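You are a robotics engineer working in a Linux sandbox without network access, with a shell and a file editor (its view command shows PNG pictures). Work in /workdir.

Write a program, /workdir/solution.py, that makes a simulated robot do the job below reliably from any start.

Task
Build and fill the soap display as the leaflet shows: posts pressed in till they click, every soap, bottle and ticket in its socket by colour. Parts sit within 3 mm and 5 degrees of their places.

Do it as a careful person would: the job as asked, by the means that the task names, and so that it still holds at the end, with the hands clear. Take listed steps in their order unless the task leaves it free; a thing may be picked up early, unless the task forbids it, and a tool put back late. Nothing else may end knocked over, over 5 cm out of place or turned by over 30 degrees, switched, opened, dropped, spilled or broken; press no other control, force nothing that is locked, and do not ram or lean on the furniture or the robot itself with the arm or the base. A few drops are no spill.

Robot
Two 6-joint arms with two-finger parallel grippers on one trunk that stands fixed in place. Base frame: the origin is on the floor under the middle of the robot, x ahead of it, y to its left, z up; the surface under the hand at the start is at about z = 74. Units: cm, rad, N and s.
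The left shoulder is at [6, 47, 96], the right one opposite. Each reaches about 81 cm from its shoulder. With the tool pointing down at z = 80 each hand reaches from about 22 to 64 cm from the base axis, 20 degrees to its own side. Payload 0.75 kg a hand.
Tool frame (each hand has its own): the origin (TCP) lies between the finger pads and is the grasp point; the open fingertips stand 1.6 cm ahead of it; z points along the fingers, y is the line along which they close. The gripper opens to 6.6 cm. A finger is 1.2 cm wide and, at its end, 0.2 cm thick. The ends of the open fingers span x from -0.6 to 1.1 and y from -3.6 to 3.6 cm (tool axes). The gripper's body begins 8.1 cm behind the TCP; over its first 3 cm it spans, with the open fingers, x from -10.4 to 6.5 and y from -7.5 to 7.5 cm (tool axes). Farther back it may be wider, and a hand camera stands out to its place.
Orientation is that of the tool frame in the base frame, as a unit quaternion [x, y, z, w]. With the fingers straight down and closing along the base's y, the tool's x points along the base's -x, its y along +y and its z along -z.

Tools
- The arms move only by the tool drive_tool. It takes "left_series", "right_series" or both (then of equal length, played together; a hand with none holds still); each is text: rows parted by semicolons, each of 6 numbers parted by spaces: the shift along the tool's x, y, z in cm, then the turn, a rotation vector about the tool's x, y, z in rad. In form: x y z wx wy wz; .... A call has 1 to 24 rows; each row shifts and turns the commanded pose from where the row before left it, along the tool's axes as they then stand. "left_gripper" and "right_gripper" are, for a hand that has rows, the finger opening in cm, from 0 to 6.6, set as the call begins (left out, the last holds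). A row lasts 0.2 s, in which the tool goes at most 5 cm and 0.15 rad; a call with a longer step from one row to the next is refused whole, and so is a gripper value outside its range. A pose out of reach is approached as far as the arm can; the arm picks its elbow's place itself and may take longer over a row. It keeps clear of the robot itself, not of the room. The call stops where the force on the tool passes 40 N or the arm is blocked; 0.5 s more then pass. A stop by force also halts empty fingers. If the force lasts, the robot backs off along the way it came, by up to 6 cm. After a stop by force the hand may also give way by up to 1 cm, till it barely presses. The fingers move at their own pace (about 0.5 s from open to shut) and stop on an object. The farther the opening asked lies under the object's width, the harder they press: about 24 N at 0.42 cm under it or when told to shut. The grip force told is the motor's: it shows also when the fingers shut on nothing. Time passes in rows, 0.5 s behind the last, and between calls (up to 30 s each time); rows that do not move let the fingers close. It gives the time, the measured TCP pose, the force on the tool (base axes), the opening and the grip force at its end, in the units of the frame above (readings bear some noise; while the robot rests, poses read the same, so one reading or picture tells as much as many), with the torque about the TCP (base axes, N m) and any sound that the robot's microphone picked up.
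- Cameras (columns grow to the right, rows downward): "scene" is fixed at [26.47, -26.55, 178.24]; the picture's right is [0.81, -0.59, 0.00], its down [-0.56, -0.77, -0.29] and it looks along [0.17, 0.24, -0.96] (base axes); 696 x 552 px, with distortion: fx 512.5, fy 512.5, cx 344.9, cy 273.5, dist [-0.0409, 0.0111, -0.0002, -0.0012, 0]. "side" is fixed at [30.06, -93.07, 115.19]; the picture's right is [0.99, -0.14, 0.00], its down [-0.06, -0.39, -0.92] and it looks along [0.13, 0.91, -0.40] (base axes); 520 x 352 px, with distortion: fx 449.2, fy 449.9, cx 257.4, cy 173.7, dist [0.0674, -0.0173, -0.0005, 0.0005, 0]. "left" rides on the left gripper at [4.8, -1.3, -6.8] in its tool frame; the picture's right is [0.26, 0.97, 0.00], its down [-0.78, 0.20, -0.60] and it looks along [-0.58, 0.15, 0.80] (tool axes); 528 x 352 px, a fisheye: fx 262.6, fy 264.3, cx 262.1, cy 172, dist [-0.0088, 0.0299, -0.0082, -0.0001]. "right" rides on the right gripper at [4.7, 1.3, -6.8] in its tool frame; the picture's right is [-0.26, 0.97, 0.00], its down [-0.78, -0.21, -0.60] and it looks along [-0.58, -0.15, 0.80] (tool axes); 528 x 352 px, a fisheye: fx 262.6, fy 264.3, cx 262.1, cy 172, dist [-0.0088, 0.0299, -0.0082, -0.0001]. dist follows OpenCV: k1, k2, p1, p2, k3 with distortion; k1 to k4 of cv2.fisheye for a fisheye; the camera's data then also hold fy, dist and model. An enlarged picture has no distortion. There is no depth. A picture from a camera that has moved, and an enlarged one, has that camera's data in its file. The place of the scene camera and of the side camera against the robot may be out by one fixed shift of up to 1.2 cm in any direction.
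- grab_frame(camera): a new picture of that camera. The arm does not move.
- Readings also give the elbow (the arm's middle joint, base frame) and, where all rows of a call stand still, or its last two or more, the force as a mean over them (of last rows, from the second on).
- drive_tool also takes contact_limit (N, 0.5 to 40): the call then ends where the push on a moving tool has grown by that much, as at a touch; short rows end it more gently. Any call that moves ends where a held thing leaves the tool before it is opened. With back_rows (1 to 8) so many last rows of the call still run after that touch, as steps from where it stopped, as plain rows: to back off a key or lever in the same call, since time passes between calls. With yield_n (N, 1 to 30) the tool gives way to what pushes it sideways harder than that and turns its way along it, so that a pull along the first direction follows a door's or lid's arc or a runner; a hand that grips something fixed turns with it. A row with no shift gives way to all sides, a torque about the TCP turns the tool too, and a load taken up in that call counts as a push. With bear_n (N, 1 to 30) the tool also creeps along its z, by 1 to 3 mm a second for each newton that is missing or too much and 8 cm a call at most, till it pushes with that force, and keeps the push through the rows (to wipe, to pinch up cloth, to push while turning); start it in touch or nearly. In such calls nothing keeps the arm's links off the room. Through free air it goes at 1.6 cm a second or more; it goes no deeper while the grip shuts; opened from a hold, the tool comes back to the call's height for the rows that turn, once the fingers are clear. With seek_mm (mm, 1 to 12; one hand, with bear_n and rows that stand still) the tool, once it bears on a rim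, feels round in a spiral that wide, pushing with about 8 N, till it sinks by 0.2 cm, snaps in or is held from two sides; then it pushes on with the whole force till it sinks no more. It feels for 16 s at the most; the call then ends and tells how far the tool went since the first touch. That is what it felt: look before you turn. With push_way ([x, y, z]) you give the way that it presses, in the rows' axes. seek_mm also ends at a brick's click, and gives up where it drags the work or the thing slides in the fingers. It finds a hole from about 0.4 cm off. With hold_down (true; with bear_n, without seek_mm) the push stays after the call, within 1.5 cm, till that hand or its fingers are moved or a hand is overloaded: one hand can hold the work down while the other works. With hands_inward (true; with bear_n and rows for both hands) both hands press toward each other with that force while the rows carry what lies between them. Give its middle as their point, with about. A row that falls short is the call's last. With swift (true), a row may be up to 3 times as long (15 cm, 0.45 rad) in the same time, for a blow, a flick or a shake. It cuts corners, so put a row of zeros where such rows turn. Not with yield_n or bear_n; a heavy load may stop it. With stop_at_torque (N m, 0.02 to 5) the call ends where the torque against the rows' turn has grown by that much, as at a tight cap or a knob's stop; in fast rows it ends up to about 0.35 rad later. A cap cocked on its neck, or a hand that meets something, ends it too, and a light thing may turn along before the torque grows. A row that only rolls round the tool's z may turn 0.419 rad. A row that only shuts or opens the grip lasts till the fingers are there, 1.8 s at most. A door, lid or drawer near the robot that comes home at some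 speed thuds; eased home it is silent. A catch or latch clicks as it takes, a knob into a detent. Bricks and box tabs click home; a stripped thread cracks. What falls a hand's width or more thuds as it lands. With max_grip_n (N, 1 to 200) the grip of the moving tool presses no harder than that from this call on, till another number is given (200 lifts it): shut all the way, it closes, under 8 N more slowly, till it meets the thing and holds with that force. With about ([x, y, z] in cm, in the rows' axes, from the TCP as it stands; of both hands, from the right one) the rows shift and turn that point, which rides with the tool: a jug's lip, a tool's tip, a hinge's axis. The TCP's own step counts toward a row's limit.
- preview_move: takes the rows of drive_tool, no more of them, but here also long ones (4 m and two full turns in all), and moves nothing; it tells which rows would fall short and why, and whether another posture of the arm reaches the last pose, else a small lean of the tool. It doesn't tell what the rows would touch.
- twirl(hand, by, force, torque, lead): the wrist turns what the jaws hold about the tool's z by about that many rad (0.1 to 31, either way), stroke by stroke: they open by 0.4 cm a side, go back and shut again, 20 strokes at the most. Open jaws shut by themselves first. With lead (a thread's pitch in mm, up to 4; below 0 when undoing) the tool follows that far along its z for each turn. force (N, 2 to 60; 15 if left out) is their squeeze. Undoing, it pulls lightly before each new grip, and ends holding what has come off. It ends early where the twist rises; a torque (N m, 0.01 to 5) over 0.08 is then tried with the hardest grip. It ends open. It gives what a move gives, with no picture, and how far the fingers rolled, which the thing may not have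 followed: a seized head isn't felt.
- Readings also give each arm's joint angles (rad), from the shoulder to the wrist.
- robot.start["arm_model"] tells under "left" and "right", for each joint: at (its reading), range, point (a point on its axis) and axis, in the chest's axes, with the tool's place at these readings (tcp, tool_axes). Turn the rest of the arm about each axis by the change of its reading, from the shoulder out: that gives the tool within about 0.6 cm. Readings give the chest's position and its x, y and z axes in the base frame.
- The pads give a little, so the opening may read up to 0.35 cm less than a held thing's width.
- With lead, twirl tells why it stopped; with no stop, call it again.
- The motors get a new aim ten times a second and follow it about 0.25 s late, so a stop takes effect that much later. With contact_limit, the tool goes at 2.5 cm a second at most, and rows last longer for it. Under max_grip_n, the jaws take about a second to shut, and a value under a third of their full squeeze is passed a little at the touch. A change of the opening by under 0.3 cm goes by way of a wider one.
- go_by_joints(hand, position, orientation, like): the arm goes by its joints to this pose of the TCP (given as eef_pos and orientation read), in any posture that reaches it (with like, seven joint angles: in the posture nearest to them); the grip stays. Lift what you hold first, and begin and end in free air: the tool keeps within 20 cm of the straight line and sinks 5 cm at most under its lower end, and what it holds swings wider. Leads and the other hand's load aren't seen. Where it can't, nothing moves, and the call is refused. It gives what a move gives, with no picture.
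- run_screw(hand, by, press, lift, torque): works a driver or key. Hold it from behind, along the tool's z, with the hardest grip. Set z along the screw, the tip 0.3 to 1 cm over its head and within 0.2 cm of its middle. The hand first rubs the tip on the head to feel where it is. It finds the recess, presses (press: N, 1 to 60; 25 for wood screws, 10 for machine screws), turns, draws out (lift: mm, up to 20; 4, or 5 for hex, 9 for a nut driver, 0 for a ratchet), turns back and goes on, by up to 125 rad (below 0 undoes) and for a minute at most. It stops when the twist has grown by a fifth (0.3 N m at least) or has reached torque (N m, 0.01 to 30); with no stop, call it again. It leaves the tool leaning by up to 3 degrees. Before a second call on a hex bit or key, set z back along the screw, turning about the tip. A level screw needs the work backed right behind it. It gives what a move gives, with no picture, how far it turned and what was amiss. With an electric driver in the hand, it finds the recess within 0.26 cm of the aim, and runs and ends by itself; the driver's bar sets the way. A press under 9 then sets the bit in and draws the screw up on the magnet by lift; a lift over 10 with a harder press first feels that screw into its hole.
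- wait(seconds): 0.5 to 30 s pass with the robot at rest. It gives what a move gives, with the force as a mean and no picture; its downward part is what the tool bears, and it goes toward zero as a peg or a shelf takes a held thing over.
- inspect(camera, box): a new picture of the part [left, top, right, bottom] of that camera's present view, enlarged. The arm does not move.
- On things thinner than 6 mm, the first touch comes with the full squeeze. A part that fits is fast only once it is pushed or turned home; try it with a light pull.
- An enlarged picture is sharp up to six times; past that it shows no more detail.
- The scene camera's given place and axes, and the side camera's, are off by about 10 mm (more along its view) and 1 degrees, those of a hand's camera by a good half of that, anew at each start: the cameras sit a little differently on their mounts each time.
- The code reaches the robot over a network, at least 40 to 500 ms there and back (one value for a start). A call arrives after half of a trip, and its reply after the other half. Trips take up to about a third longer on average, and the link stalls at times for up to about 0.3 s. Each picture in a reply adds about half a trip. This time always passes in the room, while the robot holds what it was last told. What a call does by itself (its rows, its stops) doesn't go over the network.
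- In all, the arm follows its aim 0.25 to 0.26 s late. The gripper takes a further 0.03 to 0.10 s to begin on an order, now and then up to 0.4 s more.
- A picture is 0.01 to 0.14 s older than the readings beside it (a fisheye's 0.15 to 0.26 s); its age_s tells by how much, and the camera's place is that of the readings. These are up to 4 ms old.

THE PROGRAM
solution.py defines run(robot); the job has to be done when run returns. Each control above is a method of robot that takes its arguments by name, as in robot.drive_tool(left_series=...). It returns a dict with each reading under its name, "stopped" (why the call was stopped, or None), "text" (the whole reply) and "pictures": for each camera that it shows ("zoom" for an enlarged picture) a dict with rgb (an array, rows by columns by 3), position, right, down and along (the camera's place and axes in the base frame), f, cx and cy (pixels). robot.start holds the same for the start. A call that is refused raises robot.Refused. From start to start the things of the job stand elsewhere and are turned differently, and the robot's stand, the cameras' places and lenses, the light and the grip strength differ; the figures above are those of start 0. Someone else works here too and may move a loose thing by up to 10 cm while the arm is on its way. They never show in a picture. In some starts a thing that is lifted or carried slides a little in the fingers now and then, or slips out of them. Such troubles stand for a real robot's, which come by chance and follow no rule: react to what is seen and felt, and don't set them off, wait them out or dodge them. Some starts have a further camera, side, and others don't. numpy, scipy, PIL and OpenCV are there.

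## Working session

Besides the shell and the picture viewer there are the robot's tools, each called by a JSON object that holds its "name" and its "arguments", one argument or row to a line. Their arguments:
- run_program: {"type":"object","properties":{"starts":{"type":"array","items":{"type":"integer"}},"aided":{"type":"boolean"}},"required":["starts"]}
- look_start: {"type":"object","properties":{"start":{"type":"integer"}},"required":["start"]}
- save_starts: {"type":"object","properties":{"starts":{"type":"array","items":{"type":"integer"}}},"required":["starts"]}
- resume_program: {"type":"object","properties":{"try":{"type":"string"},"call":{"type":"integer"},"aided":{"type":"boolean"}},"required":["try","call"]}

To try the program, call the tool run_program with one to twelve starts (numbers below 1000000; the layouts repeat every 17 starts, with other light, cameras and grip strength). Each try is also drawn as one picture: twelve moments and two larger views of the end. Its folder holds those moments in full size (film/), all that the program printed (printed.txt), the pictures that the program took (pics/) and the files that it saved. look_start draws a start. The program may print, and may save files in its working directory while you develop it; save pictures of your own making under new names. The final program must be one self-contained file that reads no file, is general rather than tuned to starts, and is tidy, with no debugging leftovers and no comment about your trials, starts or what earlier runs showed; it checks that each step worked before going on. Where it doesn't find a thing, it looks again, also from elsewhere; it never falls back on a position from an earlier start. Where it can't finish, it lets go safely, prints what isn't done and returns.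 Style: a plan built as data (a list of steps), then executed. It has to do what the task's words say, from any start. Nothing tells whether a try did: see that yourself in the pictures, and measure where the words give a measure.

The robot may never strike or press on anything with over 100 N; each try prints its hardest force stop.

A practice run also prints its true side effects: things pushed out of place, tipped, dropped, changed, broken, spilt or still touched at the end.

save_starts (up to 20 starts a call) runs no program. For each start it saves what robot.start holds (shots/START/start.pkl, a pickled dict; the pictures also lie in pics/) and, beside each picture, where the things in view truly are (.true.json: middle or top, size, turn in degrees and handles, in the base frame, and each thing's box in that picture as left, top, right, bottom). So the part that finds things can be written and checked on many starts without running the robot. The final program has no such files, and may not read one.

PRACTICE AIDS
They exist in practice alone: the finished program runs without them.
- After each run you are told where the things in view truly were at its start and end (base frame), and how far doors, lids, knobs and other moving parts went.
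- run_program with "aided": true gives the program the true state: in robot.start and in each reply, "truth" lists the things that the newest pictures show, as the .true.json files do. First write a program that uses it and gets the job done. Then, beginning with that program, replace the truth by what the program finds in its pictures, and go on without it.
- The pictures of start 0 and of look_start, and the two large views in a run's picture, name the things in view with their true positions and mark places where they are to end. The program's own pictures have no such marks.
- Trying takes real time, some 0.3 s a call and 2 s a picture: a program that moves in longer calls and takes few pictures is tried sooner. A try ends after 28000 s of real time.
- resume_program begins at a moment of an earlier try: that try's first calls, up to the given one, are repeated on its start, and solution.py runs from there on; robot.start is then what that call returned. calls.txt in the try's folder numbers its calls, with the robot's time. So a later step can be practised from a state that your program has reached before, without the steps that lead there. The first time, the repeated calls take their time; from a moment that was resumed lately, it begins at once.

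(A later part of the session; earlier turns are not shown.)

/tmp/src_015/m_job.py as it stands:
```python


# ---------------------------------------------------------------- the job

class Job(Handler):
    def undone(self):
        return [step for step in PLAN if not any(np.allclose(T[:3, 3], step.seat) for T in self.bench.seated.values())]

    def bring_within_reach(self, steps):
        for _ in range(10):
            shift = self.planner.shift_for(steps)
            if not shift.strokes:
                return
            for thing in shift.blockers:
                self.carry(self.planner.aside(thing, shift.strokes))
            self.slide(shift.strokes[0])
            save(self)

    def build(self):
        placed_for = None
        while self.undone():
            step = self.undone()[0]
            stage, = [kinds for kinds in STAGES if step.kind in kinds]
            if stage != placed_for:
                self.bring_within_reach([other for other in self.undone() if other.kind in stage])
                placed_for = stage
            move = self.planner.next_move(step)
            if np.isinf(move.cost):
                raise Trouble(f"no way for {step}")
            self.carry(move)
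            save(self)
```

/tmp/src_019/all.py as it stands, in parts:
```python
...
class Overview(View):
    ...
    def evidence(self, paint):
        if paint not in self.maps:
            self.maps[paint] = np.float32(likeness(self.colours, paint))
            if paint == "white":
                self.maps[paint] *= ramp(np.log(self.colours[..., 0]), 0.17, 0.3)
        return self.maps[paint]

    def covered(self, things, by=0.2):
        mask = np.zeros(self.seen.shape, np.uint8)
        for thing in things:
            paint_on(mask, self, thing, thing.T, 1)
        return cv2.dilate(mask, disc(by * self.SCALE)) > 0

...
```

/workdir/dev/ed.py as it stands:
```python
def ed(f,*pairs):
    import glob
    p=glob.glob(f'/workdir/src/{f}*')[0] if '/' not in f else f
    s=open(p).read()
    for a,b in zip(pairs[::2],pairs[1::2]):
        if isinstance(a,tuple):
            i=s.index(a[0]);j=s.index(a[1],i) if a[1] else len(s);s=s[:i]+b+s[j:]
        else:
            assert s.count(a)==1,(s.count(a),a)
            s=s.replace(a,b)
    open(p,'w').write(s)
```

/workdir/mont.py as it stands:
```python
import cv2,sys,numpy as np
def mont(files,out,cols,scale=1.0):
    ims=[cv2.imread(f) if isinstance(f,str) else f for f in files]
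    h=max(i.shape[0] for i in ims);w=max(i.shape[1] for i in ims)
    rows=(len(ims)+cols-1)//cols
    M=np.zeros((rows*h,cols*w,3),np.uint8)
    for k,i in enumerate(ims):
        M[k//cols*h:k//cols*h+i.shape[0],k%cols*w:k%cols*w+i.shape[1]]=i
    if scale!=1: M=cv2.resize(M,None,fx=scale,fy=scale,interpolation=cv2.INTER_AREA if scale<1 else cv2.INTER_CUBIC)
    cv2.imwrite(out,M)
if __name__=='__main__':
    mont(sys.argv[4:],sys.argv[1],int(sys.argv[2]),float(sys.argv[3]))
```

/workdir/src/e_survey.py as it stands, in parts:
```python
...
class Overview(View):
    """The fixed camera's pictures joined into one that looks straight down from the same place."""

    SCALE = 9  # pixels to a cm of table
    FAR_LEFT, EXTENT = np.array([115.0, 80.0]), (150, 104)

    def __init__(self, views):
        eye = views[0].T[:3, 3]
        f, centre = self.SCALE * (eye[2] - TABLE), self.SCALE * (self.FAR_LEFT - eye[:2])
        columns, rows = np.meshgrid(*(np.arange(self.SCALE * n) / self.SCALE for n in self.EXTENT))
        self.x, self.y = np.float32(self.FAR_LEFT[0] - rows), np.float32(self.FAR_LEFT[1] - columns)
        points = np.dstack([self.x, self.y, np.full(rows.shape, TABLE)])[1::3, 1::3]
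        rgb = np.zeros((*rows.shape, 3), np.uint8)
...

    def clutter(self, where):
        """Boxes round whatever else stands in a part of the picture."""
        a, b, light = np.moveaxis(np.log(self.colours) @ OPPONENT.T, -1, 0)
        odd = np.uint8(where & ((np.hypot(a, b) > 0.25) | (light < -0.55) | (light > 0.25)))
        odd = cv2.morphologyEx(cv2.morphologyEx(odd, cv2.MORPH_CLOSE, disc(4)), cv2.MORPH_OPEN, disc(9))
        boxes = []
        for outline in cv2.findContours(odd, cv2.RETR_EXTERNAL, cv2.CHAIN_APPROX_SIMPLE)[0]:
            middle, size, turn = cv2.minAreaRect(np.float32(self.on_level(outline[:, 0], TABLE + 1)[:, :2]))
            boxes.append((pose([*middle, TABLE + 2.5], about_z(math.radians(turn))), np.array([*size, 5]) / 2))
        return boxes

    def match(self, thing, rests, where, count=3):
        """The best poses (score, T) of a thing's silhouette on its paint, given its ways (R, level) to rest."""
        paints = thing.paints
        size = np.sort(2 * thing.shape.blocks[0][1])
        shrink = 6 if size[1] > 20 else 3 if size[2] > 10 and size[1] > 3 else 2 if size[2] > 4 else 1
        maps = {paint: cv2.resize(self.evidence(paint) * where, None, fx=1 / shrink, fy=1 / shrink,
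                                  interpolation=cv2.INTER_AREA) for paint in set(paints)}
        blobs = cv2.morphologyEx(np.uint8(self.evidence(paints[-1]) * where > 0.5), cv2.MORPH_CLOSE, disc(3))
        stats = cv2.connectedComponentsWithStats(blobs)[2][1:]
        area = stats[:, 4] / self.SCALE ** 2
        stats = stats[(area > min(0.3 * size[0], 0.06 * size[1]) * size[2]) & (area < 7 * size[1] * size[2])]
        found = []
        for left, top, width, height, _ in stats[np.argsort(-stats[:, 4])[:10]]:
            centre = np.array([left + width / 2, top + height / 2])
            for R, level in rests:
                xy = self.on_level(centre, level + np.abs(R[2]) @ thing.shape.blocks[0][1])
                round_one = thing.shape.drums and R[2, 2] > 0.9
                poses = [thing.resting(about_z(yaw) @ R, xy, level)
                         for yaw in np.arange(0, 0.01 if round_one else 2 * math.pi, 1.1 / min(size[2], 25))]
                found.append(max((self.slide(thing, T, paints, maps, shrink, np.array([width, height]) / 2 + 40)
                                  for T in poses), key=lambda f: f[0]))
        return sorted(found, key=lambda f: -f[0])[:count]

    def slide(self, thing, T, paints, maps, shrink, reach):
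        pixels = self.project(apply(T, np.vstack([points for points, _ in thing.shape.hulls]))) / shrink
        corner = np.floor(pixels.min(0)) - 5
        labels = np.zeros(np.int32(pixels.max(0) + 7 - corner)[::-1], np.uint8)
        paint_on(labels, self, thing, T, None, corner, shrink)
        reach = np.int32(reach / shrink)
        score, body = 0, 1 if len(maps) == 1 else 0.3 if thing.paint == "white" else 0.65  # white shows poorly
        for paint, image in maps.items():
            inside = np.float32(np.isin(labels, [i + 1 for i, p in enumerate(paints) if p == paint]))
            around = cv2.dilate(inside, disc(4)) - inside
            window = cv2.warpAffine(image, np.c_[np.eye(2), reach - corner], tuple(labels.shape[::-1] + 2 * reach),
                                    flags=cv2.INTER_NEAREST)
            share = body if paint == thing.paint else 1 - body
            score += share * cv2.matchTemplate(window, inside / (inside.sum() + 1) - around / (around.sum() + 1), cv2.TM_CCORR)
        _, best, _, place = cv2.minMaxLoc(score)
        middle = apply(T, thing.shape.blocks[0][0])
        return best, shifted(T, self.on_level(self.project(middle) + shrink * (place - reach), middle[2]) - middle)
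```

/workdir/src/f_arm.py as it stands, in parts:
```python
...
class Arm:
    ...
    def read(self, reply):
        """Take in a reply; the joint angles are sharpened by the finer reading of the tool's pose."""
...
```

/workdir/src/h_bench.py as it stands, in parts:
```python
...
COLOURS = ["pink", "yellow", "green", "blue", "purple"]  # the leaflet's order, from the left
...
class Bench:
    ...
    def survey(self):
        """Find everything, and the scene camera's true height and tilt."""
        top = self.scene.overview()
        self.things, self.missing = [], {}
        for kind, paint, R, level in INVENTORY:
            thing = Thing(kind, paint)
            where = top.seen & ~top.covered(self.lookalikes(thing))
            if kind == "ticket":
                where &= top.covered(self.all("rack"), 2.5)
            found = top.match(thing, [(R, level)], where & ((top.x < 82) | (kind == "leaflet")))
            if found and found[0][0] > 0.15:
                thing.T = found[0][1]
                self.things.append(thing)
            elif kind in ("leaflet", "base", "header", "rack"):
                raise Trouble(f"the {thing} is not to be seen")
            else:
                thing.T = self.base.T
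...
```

```bash
cd /workdir && cat src/d_vision.py src/j_work.py
```

```text
# ---------------------------------------------------------------- pictures

# hue and its tolerance (degrees), least and most saturation, all measured against the grey table
PAINTS = {"wood": (33, 16, 0.22, 0.92), "orange": (36, 8, 0.76, 3.0), "yellow": (53, 9, 0.62, 3.0),
          "green": (115, 28, 0.2, 1.0), "teal": (182, 14, 0.3, 3.0), "blue": (210, 14, 0.33, 3.0),
          "purple": (274, 25, 0.22, 1.2), "pink": (-12, 22, 0.2, 0.9)}
OPPONENT = np.array([[2, -1, -1] / np.sqrt(6), [0, 1, -1] / np.sqrt(2), [1 / 3] * 3], np.float32)


def ramp(x, middle, width):
    return np.clip((x - middle) / width + 0.5, 0, 1)


def likeness(colours, paint, slack=1.0):
    """How much colours (relative to the table's) look like a paint, from 0 to 1; more slack allows for shade."""
    a, b, light = np.moveaxis(np.log(colours) @ OPPONENT.T, -1, 0)
    saturation = np.hypot(a, b)
    if paint == "white":
        return ramp(saturation, 0.24, -0.1) * ramp(light, -0.75 * slack, 0.3)
    if paint == "dark":
        return ramp(saturation, 0.26, -0.1) * ramp(light, -0.45, -0.2)
    if paint == "black":
        return ramp(saturation, 0.26, -0.1) * ramp(light, -1.15, -0.3)
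    hue, tolerance, least, most = PAINTS[paint]
    off = np.abs(wrap(np.degrees(np.arctan2(b, a)) - hue, 360))
    return ramp(off, tolerance * slack, -7) * ramp(saturation, least / slack ** 0.6, 0.12) * ramp(saturation, most, -0.15)


def commonest_grey(pixels):
    pixels = pixels.reshape(-1, 3) + 4.0
    saturation = np.linalg.norm(np.log(pixels) @ OPPONENT[:2].T, axis=1)
    pixels = pixels[saturation <= max(0.3, np.percentile(saturation, 10))]
    return np.median(pixels[pixels.sum(1) >= np.median(pixels.sum(1))], axis=0)


class View:
    """A picture with its camera, whose pose T is refined as things are recognised in it."""

    def __init__(self, picture, grey=None):
        self.rgb = np.asarray(picture["rgb"])
        axes = np.c_[picture["right"], picture["down"], picture["along"]]
        self.T = pose(picture["position"], Rotation.from_matrix(axes).as_matrix())
        self.f = np.array([picture["f"], picture.get("fy", picture["f"])], float)
        self.centre = np.array([picture["cx"], picture["cy"]], float)
        self.k = np.array(picture.get("dist", np.zeros(5)), float)
        self.fisheye = picture.get("model") == "fisheye"
        self.size = np.array(self.rgb.shape[1::-1])
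        self.grey = commonest_grey(cv2.blur(self.rgb, (5, 5))[::4, ::4]) if grey is None else grey
        self.colours = (cv2.GaussianBlur(self.rgb.astype(np.float32), (0, 0), 0.7) + 4) / np.float32(self.grey)
        self.hidden_by = []

    def distort(self, xy):
        k, r2 = self.k, np.sum(xy * xy, -1, keepdims=True)
        if self.fisheye:
            r = np.sqrt(r2) + 1e-9
            t = np.arctan(r)
            return xy / r * t * np.polyval([*k[3::-1], 1], t * t)
        r2 = np.minimum(r2, 2.0)
        return xy * np.polyval([k[4], k[1], k[0], 1], r2) + 2 * xy * (xy @ k[[3, 2]])[..., None] + r2 * k[[3, 2]]

    def project(self, points):
        local = (np.asarray(points, float) - self.T[:3, 3]) @ self.T[:3, :3]
        return self.distort(local[..., :2] / np.maximum(local[..., 2:], 1e-3)) * self.f + self.centre

    def rays(self, pixels):
        wanted = (np.asarray(pixels, float) - self.centre) / self.f
        xy = wanted.copy()
        for _ in range(20):
            xy += wanted - self.distort(xy)
        return unit(np.concatenate([xy, np.ones_like(xy[..., :1])], -1)) @ self.T[:3, :3].T

    def on_level(self, pixels, z):
        rays = self.rays(pixels)
        return self.T[:3, 3] + rays * (z - self.T[2, 3]) / rays[..., 2:]

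    def shows(self, pixels, margin=3):
        return np.all((pixels > margin) & (pixels < self.size - 1 - margin), axis=-1)

    def frame_round(self, points, shape):
        """The box, a sixth of `shape` at least, to enlarge for a closer look at some points."""
        pixels = self.project(points)
        half = np.ones(2) * shape / 2 * np.clip(((np.ptp(pixels, axis=0) + 16) / shape).max(), 1 / 6, 1)
        middle = np.clip((pixels.max(0) + pixels.min(0)) / 2, half, self.size - half)
        return [int(v) for v in np.r_[middle - half, middle + half]]

    def sample(self, pixels, image=None):
        image = self.colours if image is None else image
        return cv2.remap(image, pixels.astype(np.float32), None, cv2.INTER_LINEAR, borderMode=cv2.BORDER_REPLICATE)


def blocked(eye, points, boxes):
    """Which points are hidden from the eye by any of the boxes."""
    hit = np.zeros(len(points), bool)
    for T, half in boxes:
        start = (eye - T[:3, 3]) @ T[:3, :3]
        way = (points - eye) @ T[:3, :3] + 1e-9
        a, b = (-half - start) / way, (half - start) / way
        enter, leave = np.minimum(a, b).max(1), np.maximum(a, b).min(1)
        hit |= (enter < leave) & (enter < 1) & (enter > 0)
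    return hit


class Contour:
    """The points of a thing's edges that a view should show, and the picture's evidence across them."""

    def __init__(self, view, thing, boxes):
        self.view, self.thing = view, thing
        eye = apply(inv(thing.T), view.T[:3, 3])
        E = thing.shape.edges
        points, one, two = E[:, :3], E[:, 3:6], E[:, 6:9]
        sight = unit(eye - points)
        first, second = np.sum(sight * one, 1), np.sum(sight * two, 1)
        flat = E[:, 9] != OUTLINE
        keep = np.where(flat, first > 0.15, np.maximum(first, second) > 0.08)
        inward = np.where((flat | (first > second))[:, None], -two, -one)
        sort = np.where(flat, E[:, 9], np.where(np.minimum(first, second) > 0.02, CREASE, OUTLINE))
        facing = np.where(sort == CREASE, np.minimum(first, second), np.maximum(first, second))
        rows = [np.c_[points, np.cross(one, two), inward, sort, facing][keep]]
        for (low, high, radius, _), side in itertools.product(thing.shape.drums, (-1, 1)):
            out = about_z(heading(eye) + side * math.acos(min(1, radius / norm(eye[:2]))))[:, 0]
            for z in np.arange(low + 0.3, high - 0.2, thing.shape.spacing):
                rows.append([[*(radius * out + z * EZ), *EZ, *-out, OUTLINE, 1]])
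        rows = np.vstack(rows)
        world = apply(thing.T, rows[:, :3])
        pixels = view.project(world)
        along = view.project(apply(thing.T, rows[:, :3] + 0.01 * rows[:, 3:6])) - pixels
        inside = view.project(apply(thing.T, rows[:, :3] + 0.01 * rows[:, 6:9])) - pixels
        normals = unit(along[:, ::-1] * [1, -1])
        normals *= -np.sign(np.sum(normals * inside, 1, keepdims=True) + 1e-12)
        shortened = np.linalg.norm(np.cross(rows[:, 3:6], unit(eye - rows[:, :3])), axis=1)
        keep = np.diff(np.rint(np.cumsum(shortened)), prepend=0) > 0
        keep &= view.shows(pixels) & ((world - view.T[:3, 3]) @ view.T[:3, 2] > 1)
        keep &= (rows[:, 9] != PRINT) | (np.abs(np.sum(normals * inside, 1)) > 0.13)  # print needs a close look
        keep[keep] = ~blocked(view.T[:3, 3], world[keep], boxes)
        self.points, self.pixels, self.normals = rows[keep, :3], pixels[keep], normals[keep]
        self.sort, self.paints = rows[keep, 9], np.full(len(self.points), thing.paint, object)
        self.sheen = 0.6 * ramp(rows[keep, 10:], 0.45, -0.3)  # a face seen aslant mirrors other colours
        for low, _, _, paint in thing.shape.drums[1:]:
            self.paints[self.points[:, 2] >= low] = paint

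    def scan(self, reach):
        """Score each offset along each normal as the place of the edge."""
        self.reach = reach = int(reach)
        offsets = np.arange(-reach - 3, reach + 4)
        line = self.pixels[:, None] + offsets[:, None] * self.normals[:, None]
        side = 1.5 * (self.normals[:, ::-1] * [1, -1])[:, None]
        colours = sum(self.view.sample(line + k * side) for k in (-1, 0, 1)) / 3
        step = colours[:, 4:-2] - colours[:, 2:-4]
        self.slope = np.linalg.norm(step, axis=2)
        contrast = self.slope / (np.linalg.norm(colours[:, 3:-3], axis=2) + 0.25)
        own, shaded = np.zeros((2, *colours.shape[:2]), np.float32)
        for paint in set(self.paints):
            rows = self.paints == paint
            own[rows], shaded[rows] = likeness(colours[rows], paint), likeness(colours[rows], paint, 1.7)
        either = np.maximum(np.maximum(own, 0.7 * shaded), self.sheen)
        inner, outer = np.maximum(either[:, :-6], either[:, 1:-5]), np.minimum(own[:, 6:], own[:, 5:-1])
        sort = self.sort[:, None]
        distinct = np.where(np.isin(self.paints, ("white", "wood")), 0.4, 0.9)[:, None]
        weight = np.select([sort == OUTLINE, sort == CREASE, sort == RIM, sort == PRINT],
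                           [1 - distinct * outer, 0.6 * np.minimum(either[:, 6:], either[:, 5:-1]),
                            step.sum(2) < 0, (1 - outer) * (step.sum(2) > 0)])
        finger = np.where(sort >= RIM, 0, 0.7 * likeness(colours[:, 6:], "black"))
        strength = np.clip(contrast - 0.012, 0, None)
        self.score = strength / (strength + 0.06) * inner * weight * (1 - finger)
        return self

    def pick(self, count=3):
        """Keep the best few edge candidates of each point, to a fraction of a pixel."""
        before, at, after = self.slope[:, :-2], self.slope[:, 1:-1], self.slope[:, 2:]
        score = np.where((at > before) & (at >= after), self.score[:, 1:-1], 0)
        place = np.arange(1 - self.reach, self.reach) + np.clip(
            0.5 * (after - before) / np.maximum(2 * at - before - after, 1e-6), -0.5, 0.5)
        best = np.argsort(-score, axis=1)[:, :count]
        self.offsets, self.weights = np.take_along_axis(place, best, 1), np.take_along_axis(score, best, 1)
        return self

    def moved(self):
        """The points' present places, their offsets from where they were scanned, and its gradient."""
        world = apply(self.thing.T, self.points)
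        nearby = world + np.vstack([np.zeros(3), 0.01 * np.eye(3)])[:, None]
        offsets = np.sum((self.view.project(nearby) - self.pixels) * self.normals, -1)
        return world, offsets[0], (offsets[1:] - offsets[0]).T / 0.01

    def match(self, offset, blur):
        """Each point's miss to its likeliest candidate, and the belief in that match."""
        miss = self.offsets - offset[:, None]
        belief = self.weights ** 2 * np.exp(-0.5 * (miss / blur) ** 2)
        total = belief.sum(1)
        return (belief * miss).sum(1) / (total + 1e-9), total / (total + 0.04)


def contours(views, things, around):
    found = []
    for thing in things:
        boxes = [(T, half * (0.72, 0.72, 0.97) if other is thing and thing.shape.drums else half - 0.03)
                 for other in around for T, half in other.boxes()]
        found += [Contour(view, thing, boxes + view.hidden_by) for view in views]
    return [c for c in found if len(c.points) > 2]


def leverage(lever):
    """The matrix that turns a small step of a body into that of a point of it."""
    return np.block([[np.eye(3), np.cross(np.eye(3), lever).T], [np.zeros((3, 3)), np.eye(3)]])


def spread(shift, turn, frame=np.eye(4), origin=None):
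    """The covariance of a pose at `origin` that may shift and turn by so much along and about a frame's axes."""
    M = leverage(np.zeros(3) if origin is None else origin - frame[:3, 3]) @ np.kron(np.eye(2), frame[:3, :3])
    return M * np.r_[np.broadcast_to(shift, 3), np.broadcast_to(turn, 3)] ** 2 @ M.T


def twist_rows(world, gradient, origin):
    return np.c_[gradient, np.cross(world - origin, gradient)]


def search(body, covariance, found, caution=0.002):
    """Move a view or thing to the pose within its uncertainty that lays most contour on edges."""
    if not found:
        return
    sign = -1 if isinstance(body, View) else 1
    root = np.linalg.cholesky(covariance)
    J = np.vstack([sign * twist_rows(*c.moved()[::2], body.T[:3, 3]) for c in found]) @ root
    reach = int(np.clip(3 * np.percentile(np.linalg.norm(J, axis=1), 80), 6, 90))
    every = 1 + len(J) // 350
    score = np.vstack([c.scan(reach).score for c in found]).astype(np.float32)[::every]
    J = J[::every]
    random, rows = np.random.default_rng(0), np.arange(len(J))
    tries, width = np.zeros((1, 6)), 1.2
    for count in (2500, 1000, 800, 600):
        blur = max(1, int(reach * width / 14))
        soft = cv2.blur(cv2.dilate(score, np.ones((1, 2 * blur - 1))), (2 * blur + 1, 1))
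        soft[:, [0, -1]] = 0
        tries = np.vstack([tries, tries[random.integers(len(tries), size=count)] + width * random.normal(size=(count, 6))])
        columns = np.clip(tries @ J.T + reach + 0.5, 0, 2 * reach).astype(int)
        merit = soft[rows, columns].mean(1) - caution * (1 + 40 / len(J)) * np.sum(tries ** 2, 1)
        tries, width = tries[np.argsort(-merit)[:12]], width * 0.4
    body.T = nudged(body.T, root @ tries[0])


class Fit:
    """Adjusts views and things, each within its covariance, till the things' edges lie on the pictures'.

    A body with a carrier is held to its prior pose relative to that carrier.
    """

    def __init__(self, views, things, free, around, priors=None, carriers=None, reaches=(8, 4)):
        self.slots = {body: slice(6 * i, 6 * i + 6) for i, body in enumerate(free)}
        priors, carriers = {body: (priors or {}).get(body, body.T) for body in free}, carriers or {}
        stiffness = {body: np.linalg.inv(covariance) for body, covariance in free.items()}
        for reach in reaches:
            self.contours = [c.scan(reach).pick() for c in contours(views, things, around)]
            for blur in np.geomspace(reach / 2.5, max(0.7, reach / 7), 4):
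                H, pull = np.zeros((6 * len(free),) * 2), np.zeros(6 * len(free))
                for body, slot in self.slots.items():
                    J, prior, carrier = np.eye(len(pull))[slot], priors[body], carriers.get(body)
                    if carrier:
                        prior = carrier.T @ inv(priors[carrier]) @ prior
                        J[:, self.slots[carrier]] = -leverage(body.T[:3, 3] - carrier.T[:3, 3])
                    H += J.T @ stiffness[body] @ J
                    pull += J.T @ stiffness[body] @ gap(body.T, prior)
                for c in self.contours:
                    world, offset, gradient = c.moved()
                    c.miss, c.belief = c.match(offset, blur)
                    J = np.zeros((len(world), len(pull)))
                    for body, sign in ((c.view, -1), (c.thing, 1)):
                        if body in free:
                            J[:, self.slots[body]] = sign * twist_rows(world, gradient, body.T[:3, 3])
                    weighted = J.T * c.belief / (blur ** 2 + 0.02 ** 2 * np.sum(gradient ** 2, 1))
                    H += weighted @ J
                    pull += weighted @ c.miss
                self.covariance = np.linalg.inv(H)
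                step = self.covariance @ pull
                for body, slot in self.slots.items():
                    body.T = nudged(body.T, step[slot])

    def support(self, *bodies):
        """The share and the number of the contour points of these things or views that found an edge."""
        beliefs = [c.belief for c in self.contours if all(b is c.thing or b is c.view for b in bodies)]
        found = np.concatenate(beliefs + [np.zeros(1)]) > 0.4
        return found.mean(), int(found.sum())

    def doubt(self, body):
        return self.covariance[self.slots[body], self.slots[body]]


# ---------------------------------------------------------------- moving about and looking

class Worker:
    def __init__(self, robot):
        self.robot = robot
        self.arms = [Arm(robot, "left"), Arm(robot, "right")]
        self.bench = Bench(robot)
        self.planner = Planner(self.arms, self.bench)

    def other(self, arm):
        return self.arms[arm is self.arms[0]]

    def router(self, arm, margin):
        return Router(arm, stacked(self.bench.obstacles(but=[arm.held]) + self.other(arm).boxes()), margin)

    def travel(self, arm, q, margin=2.5, opening=None):
        """Go to a posture: straight out into the open, round what is in the way, and straight in."""
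        other, start = self.other(arm), self.router(arm, 2.5).gate(arm.q)
        if np.any(start != arm.q):
            arm.move(arm.chain.forward(start), rest=False)
        if opening and abs(min(opening, 6.6) - arm.opening) > 0.1:
            arm.grip(opening)
        for attempt, least in enumerate(margin * np.array([1, 0.6, 0.6, 0.3])):
            crowded = attempt == 2 or Router(arm, stacked(other.boxes()), 3.0).room(q[None]) < 3.0
            if crowded and not other.held and q is not arm.PARKED:
                self.park(other)
            goal = self.router(arm, margin).gate(q)
            route = self.router(arm, least).route(arm.q, goal)
            if route:
                for stop in route:
                    arm.swing(stop)
                if np.any(goal != q):
                    arm.move(arm.chain.forward(q))
                return
            log("no route", arm, least, arm.q, q)
        raise NoWay(f"the {arm} finds no free way")

    def park(self, *arms):
        for arm in arms or sorted(self.arms, key=lambda one: -one.tool()[2, 3]):
            if not arm.parked():
                self.travel(arm, arm.PARKED)

    def lookouts(self, arm, count):
        """Postures from which the hand's camera sees the parts, chosen to tell most about the arm's errors."""
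        random, tries = np.random.default_rng(0), 1500
        marks = [thing.middle() for kind in ("base", "base", "shelf", "post", "rack") for thing in self.bench.all(kind)]
        turn = about_z(random.uniform(0, 7, tries))
        R = turn @ about_y(math.pi - random.uniform(0, 1.3, tries)) @ about_z(random.uniform(0, 7, tries)) @ arm.mount[:3, :3]
        eyes = np.array(marks)[random.integers(len(marks), size=tries)] - random.uniform(24, 34, (tries, 1)) * R[..., 2]
        T = (pose(eyes, R) @ inv(arm.mount))
        q = arm.chain.postures(T[(R[:, 2, 2] < -0.55) & (T[:, 2, 3] > TABLE + 15) & (T[:, 0, 3] > 27)]).reshape(-1, 6)
        q = q[(arm.chain.strain(q) < 2.5) & (q[:, 0] < 1.3)]
        q = q[Router(arm, stacked(self.bench.obstacles()), 6.0).room(q) > 6.0]
        seen = arm.camera(q, np.zeros(18))
        J = np.stack([gap(seen, arm.camera(q, 0.01 * step)) / SIGHTING / 0.01 for step in np.diag(ARM_ERRORS)], -1)
        known, told, chosen = np.eye(18), J.transpose(0, 2, 1) @ J, []
        for _ in range(count):
            chosen.append(np.argmax(np.linalg.slogdet(known + told)[1]))
            known = known + told[chosen[-1]]
        return sorted(q[chosen], key=lambda posture: posture[3])

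    def calibrate(self):
        """Picture the parts from many postures; adjust parts and cameras together; fit each arm's errors."""
        bench, shots = self.bench, {}
        marks = [thing for thing in bench.things if thing.kind in ("base", "shelf", "support", "header", "soap", "post")]

        def register(view, covariance):
            prior = view.T
            search(view, covariance, contours([view], marks, bench.things))
            return Fit([view], marks, {view: covariance}, bench.things, {view: prior}).support(view)

        def fit_arms():
            for arm_ in self.arms:
                own = [(q_, view.T) for view, (by, q_) in shots.items() if by is arm_ and view in good]
                if len(own) < 4:
                    raise Trouble(f"the camera of the {arm_} does not make out the parts")
                arm_.calibrate(*map(np.array, zip(*own)))

        for arm in self.arms:
            for q in self.lookouts(arm, 9):
                self.travel(arm, q, 5.0)
                arm.grip(6.6)
                view = arm.view()
                shots[view] = arm, arm.q
            self.park(arm)
            arm.lens.grey = np.median([view.grey for view, (by, _) in shots.items() if by is arm], axis=0)
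        for shift, turn in ((1.5, 0.05), (0.4, 0.015)):
            good = []
            for view, (arm, q) in shots.items():
                view.T = arm.chain.forward(q) @ arm.mount
                share, count = register(view, spread(shift, turn))
                if share > 0.5 and count > 80:
                    good.append(view)
            fit_arms()
        before = bench.top.T
        free = {view: spread(1, 0.03) for view in [*good, bench.top]}
        free.update({thing: on_its_level(thing, 0.2, 0.03) for thing in marks})
        fit = Fit([*good, bench.top], marks, free, bench.things, reaches=(5, 3))
        log("bundle", [round(float(fit.support(v)[0]), 2) for v in good], gap(before, bench.top.T))
        fit_arms()
        log("cal", np.round([norm(gap(arm.chain.forward(q) @ arm.mount, view.T)[:3]) for view, (arm, q) in shots.items()], 2))
        bench.scene.whole.T = bench.top.T @ inv(before) @ bench.scene.whole.T
```

```bash
cd /workdir && cat src/m_job.py src/k_watch.py
```

```text
# ---------------------------------------------------------------- the job

MOST_SETBACKS, MOST_ACTIONS, MOST_STROKES = 6, 40, 12  # for each step


class Job(Handler):
    def __init__(self, robot):
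        super().__init__(robot)
        self.setbacks, self.actions, self.strokes = Counter(), Counter(), Counter()
        self.arranged_for = None

    def prepare(self):
        for last in (False, False, True):
            try:
                self.park()
                self.bench.survey()
                return self.calibrate()
            except Trouble as trouble:
                if last:
                    raise
                print(f"Looking again, as {trouble}.")

    def undone(self):
        done = [step for _, step in self.bench.done()]
        return [step for step in PLAN if step not in done]

    def agenda(self):
        """The steps left, without those that lack their part or their socket or have failed too often."""
        undone, agenda = self.undone(), []
        for step in undone:
            spare = len(self.planner.parts_for(step)) - sum(other[:2] == step[:2] for other in agenda)
            if spare > 0 and self.setbacks[step] < MOST_SETBACKS and self.actions[step] < MOST_ACTIONS and \
                    all(other in agenda for other in undone if other.kind == step.into):
                agenda.append(step)
        kinds = [step.kind for step in PLAN]
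        return sorted(agenda, key=lambda step: (kinds.index(step.kind), self.setbacks[step] // 2))

    def next_actions(self, agenda):
        """What to do next toward the first step: its next transfer, or whatever leads up to the base's next stroke."""
        step = agenda[0]
        stage, = [kinds for kinds in STAGES if step.kind in kinds]
        move = self.planner.next_move(step)
        if (stage != self.arranged_for or np.isinf(move.cost)) and self.strokes[step] < MOST_STROKES:
            actions = self.planner.arrangement([other for other in agenda if other.kind in stage])
            strokes = [i for i, action in enumerate(actions) if isinstance(action, Stroke)]
            self.strokes[step] += bool(strokes)
            self.arranged_for = None if strokes else stage
            if actions:
                return actions[:strokes[0] + 1] if strokes else actions
        if np.isinf(move.cost):
            raise Trouble(f"there is no way to bring the {move.thing} to its seat")
        return [move]

    def advance(self, agenda):
        """Work toward the first step of the agenda; after any trouble, take stock."""
        step, action = agenda[0], None
        try:
            for action in self.next_actions(agenda):
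                self.actions[step] += 1
                for arm in self.arms:
                    arm.sounds = ""
                (self.slide if isinstance(action, Stroke) else self.carry)(action)
                if any("thud" in arm.sounds for arm in self.arms):
                    raise Trouble("something was heard to fall")
        except Trouble as trouble:
            print(f"Taking stock, as {trouble}.")
            self.setbacks[step] += 1
            suspects = [action.thing] if isinstance(action, Transfer) else []
            if suspects:
                self.planner.shun(action.thing.kind, action.put.hold)
            elif action:
                self.planner.shun("base", action.grip.T)
            save(self, "trouble%d" % REC.n)
            self.recover(suspects)
        save(self)

    def recover(self, suspects=()):
        for last in (False, False, True):
            try:
                return self.take_stock(suspects)
            except Trouble as trouble:
                if last:
                    raise
                print(f"Backing off, as {trouble}.")
                self.raise_hands()

    def raise_hands(self):
        for arm in self.arms:
            with contextlib.suppress(Trouble):
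                if arm.tool()[2, 3] < TABLE + 30 and not arm.parked():
                    arm.move(shifted(stand_off(arm.tool()), 2 * EZ))

    def build(self):
        """Carry out the plan, then check the whole display and mend what is amiss."""
        if self.bench.missing:
            self.recover()
        for _ in range(4):
            if not self.agenda():
                break
            while self.agenda():
                self.advance(self.agenda())
            self.recover(self.bench.all("header"))

    def withdraw(self):
        for _ in range(3):
            with contextlib.suppress(Trouble):
                return self.park()
            self.raise_hands()


# ---------------------------------------------------------------- watching the work

Sighting = namedtuple("Sighting", "T seat share")  # where a part and its seat are; how much of its contour was found

CAUTION = 0.008  # how much a close look trusts what is expected over a better fit farther off


def sits(sighting, step, slack=1.0):
    """Whether a part was seen in its seat; only the header is not centred by its sockets."""
    off = gap(np.eye(4), inv(sighting.seat) @ sighting.T)
    along = 0.14 if step.kind == "header" else 0.4
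    return bool(np.all(np.abs(off[:5]) < slack * np.array([along, 0.4, 0.33, 0.1, 0.1])))


class Watcher(Worker):
    def look(self, arm, marks, screens, keep_off, liking):
        """Bring a hand's camera to a free place from which it sees some points; `liking` rates its lines of sight."""
        random, tries, target = self.planner.random, 8000, marks.mean(0)
        R = (about_z(random.uniform(0, 7, tries)) @ about_y(math.pi - random.uniform(0.2, 1.55, tries))
             @ about_z(random.uniform(0, 7, tries)))
        T = pose(target - random.uniform(22, 58, (tries, 1)) * R[..., 2], R) @ inv(arm.mount)
        q = arm.chain.postures(T[T[:, 2, 3] > TABLE + 12]).reshape(-1, 6)
        q = np.vstack([arm.q, q[arm.chain.strain(q) < 2.5][:2000]])
        q = q[Router(arm, stacked(self.bench.obstacles() + keep_off), 5.0).room(q) > 5.0][:500]
        tools, way = arm.chain.forward(q), np.linalg.norm((q - arm.q) * Router.SWEEP, axis=1)
        cameras, from_hand = tools @ arm.mount, (marks - tools[:, None, :3, 3]) @ tools[:, :3, :3]
        eyes, sights = cameras[:, :3, 3], unit(target - cameras[:, :3, 3])
        hidden = (blocked(np.repeat(eyes, len(marks), 0), np.tile(marks, (len(q), 1)), screens)
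                  | blocked(arm.mount[:3, 3], from_hand.reshape(-1, 3), finger_boxes(6.6))).reshape(-1, len(marks)).mean(1)
        merit = (liking(sights) - 2 * hidden - np.linalg.norm(target - eyes, axis=1) / 70 - way / 1000 - 0.2 * (way > 0)
                 - 9 * (np.sum(sights * cameras[:, :3, 2], 1) < 0.98))
        for best in np.argsort(-merit)[:3]:
            with contextlib.suppress(NoWay):
                if way[best] > 0:
                    self.travel(arm, q[best], 4.0)
                    log("  look", arm, len(q), "hidden", hidden[best], "dist", norm(target - eyes[best]), sights[best].round(1))
                break
        if arm.opening < 6.3:
            arm.grip(6.6)

    def watch(self, arm, thing, T, postures, afresh=False):
        """Bring an arm's camera to see a part's lower end at T, across the view of the other hand in its first posture."""
        other, random = self.other(arm), self.planner.random
        foot = np.clip(random.normal(0, 1.5, (30, 3)), -1, 1) * thing.shape.blocks[0][1] * (1, 1, 0)
        marks, tool = apply(T, foot) + random.uniform(1.3, 3.5, (30, 1)) * EZ, other.chain.forward(postures[0])
        its_sight, own_sight = (unit(marks.mean(0) - camera[:3, 3]) for camera in (tool @ other.mount, arm.tool() @ arm.mount))

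        def liking(sights):
            stale = afresh * (sights @ own_sight > 0.9)
            return 0.3 * np.abs(sights @ tool[:3, 1]) - (sights @ its_sight) ** 2 - (sights[:, 2] + 0.55) ** 2 - stale

        self.look(arm, marks, self.bench.standing(but=[thing]) + other.boxes(postures[0]),
                  [b for q in (other.q, *postures) for b in other.boxes(q)] + thing.boxes(T), liking)

    def views_of(self, thing, near=None):
        """Pictures of a thing by the hand that is near it, by hands that look at it, and from above if the arms allow."""
        scene, views = self.bench.scene, []
        points = np.vstack([thing.corners(), thing.T[:3, 3] + CORNERS * (5, 5, 2)])
        for arm in sorted(self.arms, key=lambda one: one is not near):
            camera = arm.tool() @ arm.mount
            if arm is near or unit(thing.T[:3, 3] - camera[:3, 3]) @ camera[:3, 2] > 0.9:
                views.append(arm.view(None if arm is near else points))
                views[-1].hidden_by += self.other(arm).boxes()
        screens = [b for arm in self.arms for b in arm.boxes()]
        if np.mean(blocked(scene.whole.T[:3, 3], thing.corners(), screens)) < 0.5:
            for view in filter(None, [scene.close_up(points)]):
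                view.hidden_by = screens
                views.append(view)
        return views

    def examine(self, thing, afresh=False):
        """Pictures of a resting thing by both hands, each from where it sees best."""
        for arm in self.arms:
            self.watch(arm, thing, thing.T, [self.other(arm).q], afresh)
        return self.views_of(thing)

    def likeliest(self, views, thing, guesses):
        """Move a thing to the first of some guesses (pose, covariance) unless a later one fits clearly better."""
        merits, poses = [], []
        for thing.T, covariance in guesses:
            merits.append(self.bench.locate(views, thing, covariance, CAUTION) - 0.06 * bool(merits))
            poses.append(thing.T)
            if len(merits) > 2 and max(merits) > 0.75:
                break
        thing.T = poses[np.argmax(merits)]
        return guesses[np.argmax(merits)]

    def measure(self, views, thing, guesses, step):
        """Locate a part, and the seat that a step has for it, as seen from the first view's camera."""
        bench, eye = self.bench, views[0]
        display = [part for part in bench.display() if part is not thing]
        owners = [part for part in bench.seated if part.kind == step.into]
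        free = {view: spread(0.15, 0.003) for view in views}
        free.update({part: spread([0.07, 0.07, 0.02], 0.04 / part.shape.blocks[0][1].max(), part.T) for part in display})
        free[bench.base] = on_its_level(bench.base, 0.3, 0.02)
        priors, carriers = {body: body.T for body in free}, {thing: eye, **dict.fromkeys(display[1:], bench.base)}
        search(bench.base, free[bench.base], contours(views, display, bench.things))
        bench.follow_base()
        for view in views:
            search(view, free[view], contours([view], display, bench.things), CAUTION)
        moved = eye.T @ inv(priors[eye])
        guess, free[thing] = self.likeliest(views, thing, [(moved @ T, covariance) for T, covariance in guesses])
        priors[thing] = inv(moved) @ guess
        fit = Fit(views, [thing, *display], free, bench.things, priors, carriers)
        snap(fit, views, "m")
        log("  measure", [np.round(fit.support(thing, v), 2) for v in views], "ties", [fit.support(v)[1] - fit.support(thing, v)[1] for v in views],
            gap(priors[bench.base], bench.base.T)[[0, 1, 5]], "sd", np.sqrt(np.diag(fit.doubt(thing)))[:3].round(2))
        seat = bench.base.T @ pose(step.seat)
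        if owners:
            rims = [np.r_[bench.seated[part][:2, 3] if len(owners) > 1 else step.seat[:2], step.seat[2] + step.depth] for part in owners]
            nominal = apply(bench.base.T, rims)
            seen = np.array([apply(part.T @ inv(bench.seated[part]), rim) for part, rim in zip(owners, rims)])
            turn = wrap(heading(seen[-1] - seen[0]) - heading(nominal[-1] - nominal[0]))
            log("  owners", (seen - nominal).round(2).tolist(), [np.round(fit.support(p), 2) for p in owners])
            seat = nudged(seat, np.r_[(seen - nominal).mean(0), 0, 0, turn])
        back = priors[eye] @ inv(eye.T)
        sighting = Sighting(back @ thing.T, back @ seat, fit.support(thing)[0])
        bench.follow_base()
        for view in views:
            view.T = priors[view]
        return sighting

    def check_seated(self, views, thing, step):
        """Whether pictures show a part in its seat."""
        sighting = self.measure(views, thing, [(thing.T, spread(0.15, 0.02, thing.T)), (thing.T, spread(0.7, 0.1, thing.T))], step)
        log("  verify", thing, gap(np.eye(4), inv(sighting.seat) @ sighting.T).round(2), sighting.share)
        return sighting.share > 0.55 and sits(sighting, step, 1.5)

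    def sight(self, arm, thing):
        """Place a resting thing more exactly, by a picture of the hand's camera."""
        before = thing.T
        share = self.bench.locate([arm.view()], thing, on_its_level(thing, 0.4, 0.08))
        log("  sight", thing, share, gap(before, thing.T)[[0, 1, 5]])
        if share < (0.3 if thing.paint == "white" else 0.55):  # white shows poorly before the leaflet
            thing.T = before
            raise Trouble(f"the {thing} is no longer where it was")

    def take_stock(self, suspects=()):
        """With the arms out of the way, check where everything is, and find again what has moved."""
        bench = self.bench
        self.park()
        top = bench.scene.overview()
        bench.find_display(top)
        for thing in bench.loose():
            before = thing.T
            share = 0 if thing in suspects else bench.locate([top], thing, on_its_level(thing, 0.3, 0.05))
            if share < 0.55:
                log("  stock: lost", thing, share)
                thing.T = before
                bench.lose(thing)
        for thing, step in bench.done():
            if thing.kind == "post" or any(other.into == thing.kind == "support" for _, other in bench.done()):
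                continue  # locked in, or borne out by the shelf
            share = bench.locate([top], thing, spread(0.1, 0.01, thing.T), CAUTION)
            bench.follow_base()
            log("  stock: seated", thing, share)
            if (share < 0.82 or thing in suspects) and not any(
                    self.check_seated(self.examine(thing, afresh), thing, step) for afresh in (False, True)):
                bench.lose(thing)
        for thing in list(bench.missing):
            if not any(self.find(thing, view) for view in itertools.chain([top], self.other_overviews(thing))):
                print(f"The {thing} is nowhere to be seen.")

    def other_overviews(self, thing):
        """The table as the hands see it: first round a thing's last known place, then on either side."""
        for place in (thing.middle(), (42, 25), (42, -25)):
            for arm in self.arms:
                other, marks = self.other(arm), (*place[:2], TABLE + 3) + CORNERS * (6, 6, 0)
                self.park(other)
                self.look(arm, marks, self.bench.standing(), other.boxes(), lambda sights: -2 * sights[:, 2])
                yield Overview([arm.view()])

    def find(self, thing, top):
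        """Seek a missing part in an overview, and settle how it lies by closer looks."""
        bench, last, best, found = self.bench, thing.T, 0.57, None

        def rated(poses):
            for thing.T in poses:
                for tilt in (0.01, 0.15):
                    freedom = spread([0.5, 0.5, 3 * tilt], [tilt, tilt, 0.1], pose(thing.middle()), thing.T[:3, 3])
                    yield bench.locate(views, thing, freedom) - 0.4 * tilt - 0.01 * norm(gap(last, thing.T)[3:]), thing.T

        for guesses in itertools.takewhile(lambda _: best < 0.72, bench.guesses(top, thing)):
            thing.T = guesses[0]
            bench.things.append(thing)
            try:
                views = self.examine(thing)
                fits = list(rated(guesses))
                fits += rated(twins(thing, best_of(fits)))
            finally:
                bench.things.remove(thing)
            merit, thing.T = max(fits, key=lambda fit: fit[0])
            log("  find", thing, np.round([f[0] for f in fits], 2), thing.middle().round(1), thing.T[:3, 2].round(2))
            if merit > best and all(norm(thing.middle() - other.middle()) > 1 for other in bench.all(thing.kind)):
                best, found = merit, thing.T
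        if found is None:
            thing.T = last
            return False
        thing.T = found
        del bench.missing[thing]
        bench.things.append(thing)
        return True
```

```bash
cd /workdir && python3 mont.py v/a.png 2 1.6 v/sv_021_start217.jpg v/sv_021_start228.jpg v/sv_021_start221.jpg v/sv_021_start216.jpg && python3 dev/survey.py none
```

```text
46 starts
018_start170 EOFError('Ran out of input')
018_start171 EOFError('Ran out of input')
021_start217 ['pink ticket', 'yellow ticket', 'green ticket', 'blue ticket', 'purple ticket']
021_start228 ['pink ticket', 'yellow ticket', 'green ticket', 'blue ticket', 'purple ticket']
leaflet white   low ['0.42/186', '0.42/228', '0.44/217'] margin ['0.01/174', '0.01/206', '0.02/199']
base    wood    low ['0.91/199', '0.92/223', '0.92/194'] margin ['0.43/198', '0.44/215', '0.47/208']
shelf   wood    low ['0.88/202', '0.89/188', '0.89/209'] margin ['0.05/216', '0.17/200', '0.38/174']
header  teal    low ['0.39/217', '0.40/186', '0.44/178'] margin ['0.22/217', '0.25/186', '0.29/228']
support wood    low ['0.88/186', '0.88/180', '0.88/217'] margin ['0.15/223', '0.16/203', '0.19/208']
soap    pink    low ['0.59/199', '0.82/177', '0.85/194'] margin ['0.43/199', '0.63/222', '0.65/203']
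soap    yellow  low ['0.69/177', '0.74/214', '0.75/200'] margin ['0.28/198', '0.34/215', '0.49/186']
soap    green   low ['0.69/199', '0.81/217', '0.82/194'] margin ['0.54/199', '0.58/228', '0.60/179']
soap    blue    low ['0.78/214', '0.78/204', '0.79/208'] margin ['0.19/179', '0.21/196', '0.53/178']
soap    purple  low ['0.78/206', '0.79/210', '0.79/223'] margin ['0.08/217', '0.23/200', '0.51/179']
bottle  orange  low ['0.48/216', '0.51/200', '0.52/204'] margin ['0.02/225', '0.02/186', '0.03/199']
bottle  white   low ['0.28/208', '0.31/192', '0.40/206'] margin ['0.28/208', '0.31/192', '0.40/206']
post    white   low ['0.40/219', '0.48/222', '0.48/180'] margin ['0.06/224', '0.06/219', '0.06/176']
rack    dark    low ['0.60/228', '0.66/194', '0.66/178'] margin ['0.00/228', '0.01/217', '0.01/186']
ticket  pink    low ['0.00/217', '0.00/228', '0.56/187'] margin ['0.00/217', '0.00/228', '0.56/187']
ticket  yellow  low ['0.00/217', '0.00/228', '0.39/192'] margin ['0.00/217', '0.00/228', '0.39/192']
ticket  green   low ['0.00/217', '0.00/228', '0.50/174'] margin ['0.00/217', '0.00/228', '0.50/174']
ticket  blue    low ['0.00/217', '0.00/228', '0.48/186'] margin ['0.00/217', '0.00/228', '0.48/186']
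ticket  purple  low ['0.00/217', '0.00/228', '0.48/178'] margin ['0.00/217', '0.00/228', '0.48/178']
ends [(0.4, '196'), (0.44, '178'), (0.45, '204'), (0.48, '192'), (0.48, '206')]
ends [(0.03, '217'), (0.06, '186'), (0.06, '222'), (0.07, '178'), (0.08, '225')]
ends [(0.06, '199'), (0.07, '210'), (0.08, '188'), (0.08, '202'), (0.08, '218')]
```

View /workdir/v/a.png

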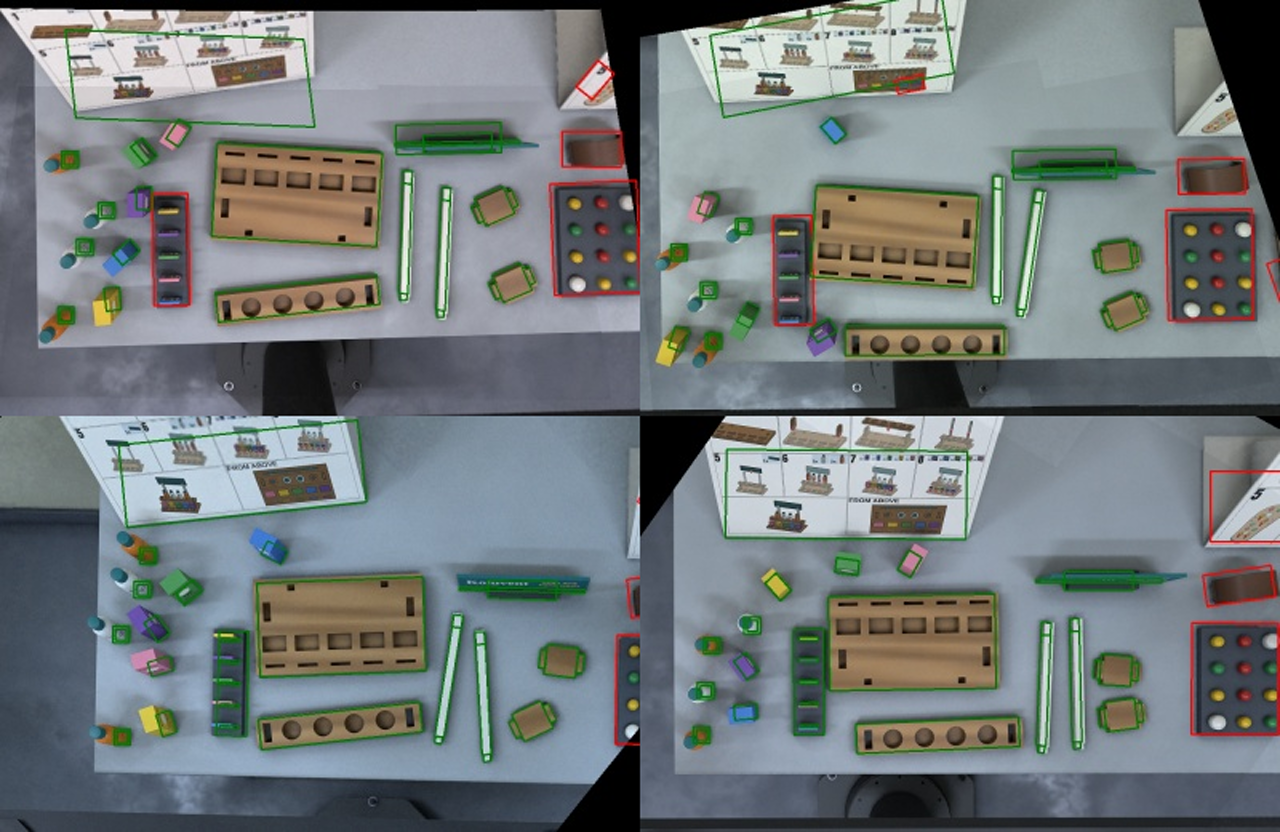

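```bash
cd /workdir && cat > /tmp/p.py <<'EOF'
exec(open('/workdir/dev/ed.py').read())
ed('e_',
'''    def clutter(self, where):''','''    def amid(self, paints, where, within):
        """The part of the picture that has all but one of some paints near by."""
        bare = [np.uint8(cv2.blur(self.evidence(paint) * where, (3, 3)) < 0.6) for paint in paints]
        return np.sort([cv2.distanceTransform(mask, cv2.DIST_L2, 3) for mask in bare], axis=0)[-2] < within * self.SCALE

    def clutter(self, where):''',
'''        maps = {paint: cv2.resize(self.evidence(paint) * where, None, fx=1 / shrink, fy=1 / shrink,
                                  interpolation=cv2.INTER_AREA) for paint in set(paints)}''',
'''        maps = {paint: cv2.resize(np.where(self.seen, self.evidence(paint) * where, self.UNSEEN), None, fx=1 / shrink,
                                  fy=1 / shrink, interpolation=cv2.INTER_AREA) for paint in set(paints)}''',
'''                                    flags=cv2.INTER_NEAREST)''','''                                    flags=cv2.INTER_NEAREST, borderValue=self.UNSEEN)''',
'''    FAR_LEFT, EXTENT''','''    UNSEEN = 0.4  # the evidence for any paint where no picture reaches
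    FAR_LEFT, EXTENT''')
ed('h_','''            if kind == "ticket":
''','''            if kind == "rack":
                where &= top.amid(COLOURS, ~top.covered(self.things, 1.0), 19)
            elif kind == "ticket":
''')
EOF
python3 /tmp/p.py && time python3 dev/survey.py && python3 mont.py v/a.png 3 1.2 v/sv_021_start217.jpg v/sv_021_start228.jpg v/sv_*186.jpg v/sv_021_start216.jpg v/sv_*178.jpg v/sv_*start194.jpg
```

```text
46 starts
leaflet white   low ['0.31/228', '0.32/186', '0.35/217'] margin ['0.01/174', '0.01/206', '0.01/228']
base    wood    low ['0.91/199', '0.92/223', '0.92/194'] margin ['0.43/198', '0.44/215', '0.47/208']
shelf   wood    low ['0.88/202', '0.89/188', '0.89/209'] margin ['0.22/216', '0.33/200', '0.41/201']
header  teal    low ['0.39/217', '0.40/186', '0.44/178'] margin ['0.22/217', '0.25/186', '0.29/228']
support wood    low ['0.88/186', '0.88/180', '0.88/217'] margin ['0.21/223', '0.23/180', '0.24/203']
soap    pink    low ['0.59/199', '0.82/177', '0.85/217'] margin ['0.43/199', '0.63/222', '0.65/203']
soap    yellow  low ['0.67/218', '0.69/177', '0.74/214'] margin ['0.28/198', '0.34/215', '0.49/186']
soap    green   low ['0.69/199', '0.81/217', '0.82/194'] margin ['0.54/199', '0.58/228', '0.60/179']
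soap    blue    low ['0.75/194', '0.78/214', '0.78/171'] margin ['0.19/179', '0.21/196', '0.53/178']
soap    purple  low ['0.78/206', '0.79/210', '0.79/223'] margin ['0.08/217', '0.23/200', '0.51/179']
bottle  orange  low ['0.48/216', '0.51/200', '0.52/204'] margin ['0.02/225', '0.02/186', '0.03/199']
bottle  white   low ['0.28/208', '0.31/192', '0.40/206'] margin ['0.28/208', '0.31/192', '0.40/206']
post    white   low ['0.40/219', '0.41/171', '0.48/222'] margin ['0.08/219', '0.08/176', '0.08/224']
rack    dark    low ['0.58/228', '0.66/178', '0.66/209'] margin ['0.01/219', '0.02/206', '0.02/204']
ticket  pink    low ['0.56/187', '0.56/228', '0.57/217'] margin ['0.56/187', '0.56/228', '0.57/217']
ticket  yellow  low ['0.39/192', '0.39/174', '0.40/214'] margin ['0.39/192', '0.39/174', '0.40/214']
ticket  green   low ['0.50/174', '0.51/217', '0.52/225'] margin ['0.50/174', '0.51/217', '0.52/225']
ticket  blue    low ['0.46/217', '0.48/186', '0.49/228'] margin ['0.46/217', '0.48/186', '0.49/228']
ticket  purple  low ['0.48/178', '0.49/186', '0.49/228'] margin ['0.48/178', '0.49/186', '0.49/228']
ends [(0.4, '196'), (0.44, '178'), (0.45, '204'), (0.48, '192'), (0.48, '206')]
ends [(0.04, '217'), (0.06, '186'), (0.07, '178'), (0.07, '222'), (0.08, '205')]
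ends [(0.06, '199'), (0.07, '210'), (0.08, '188'), (0.08, '202'), (0.09, '186')]
real	4m47.952s
user	9m16.134s
sys	0m2.312s
```

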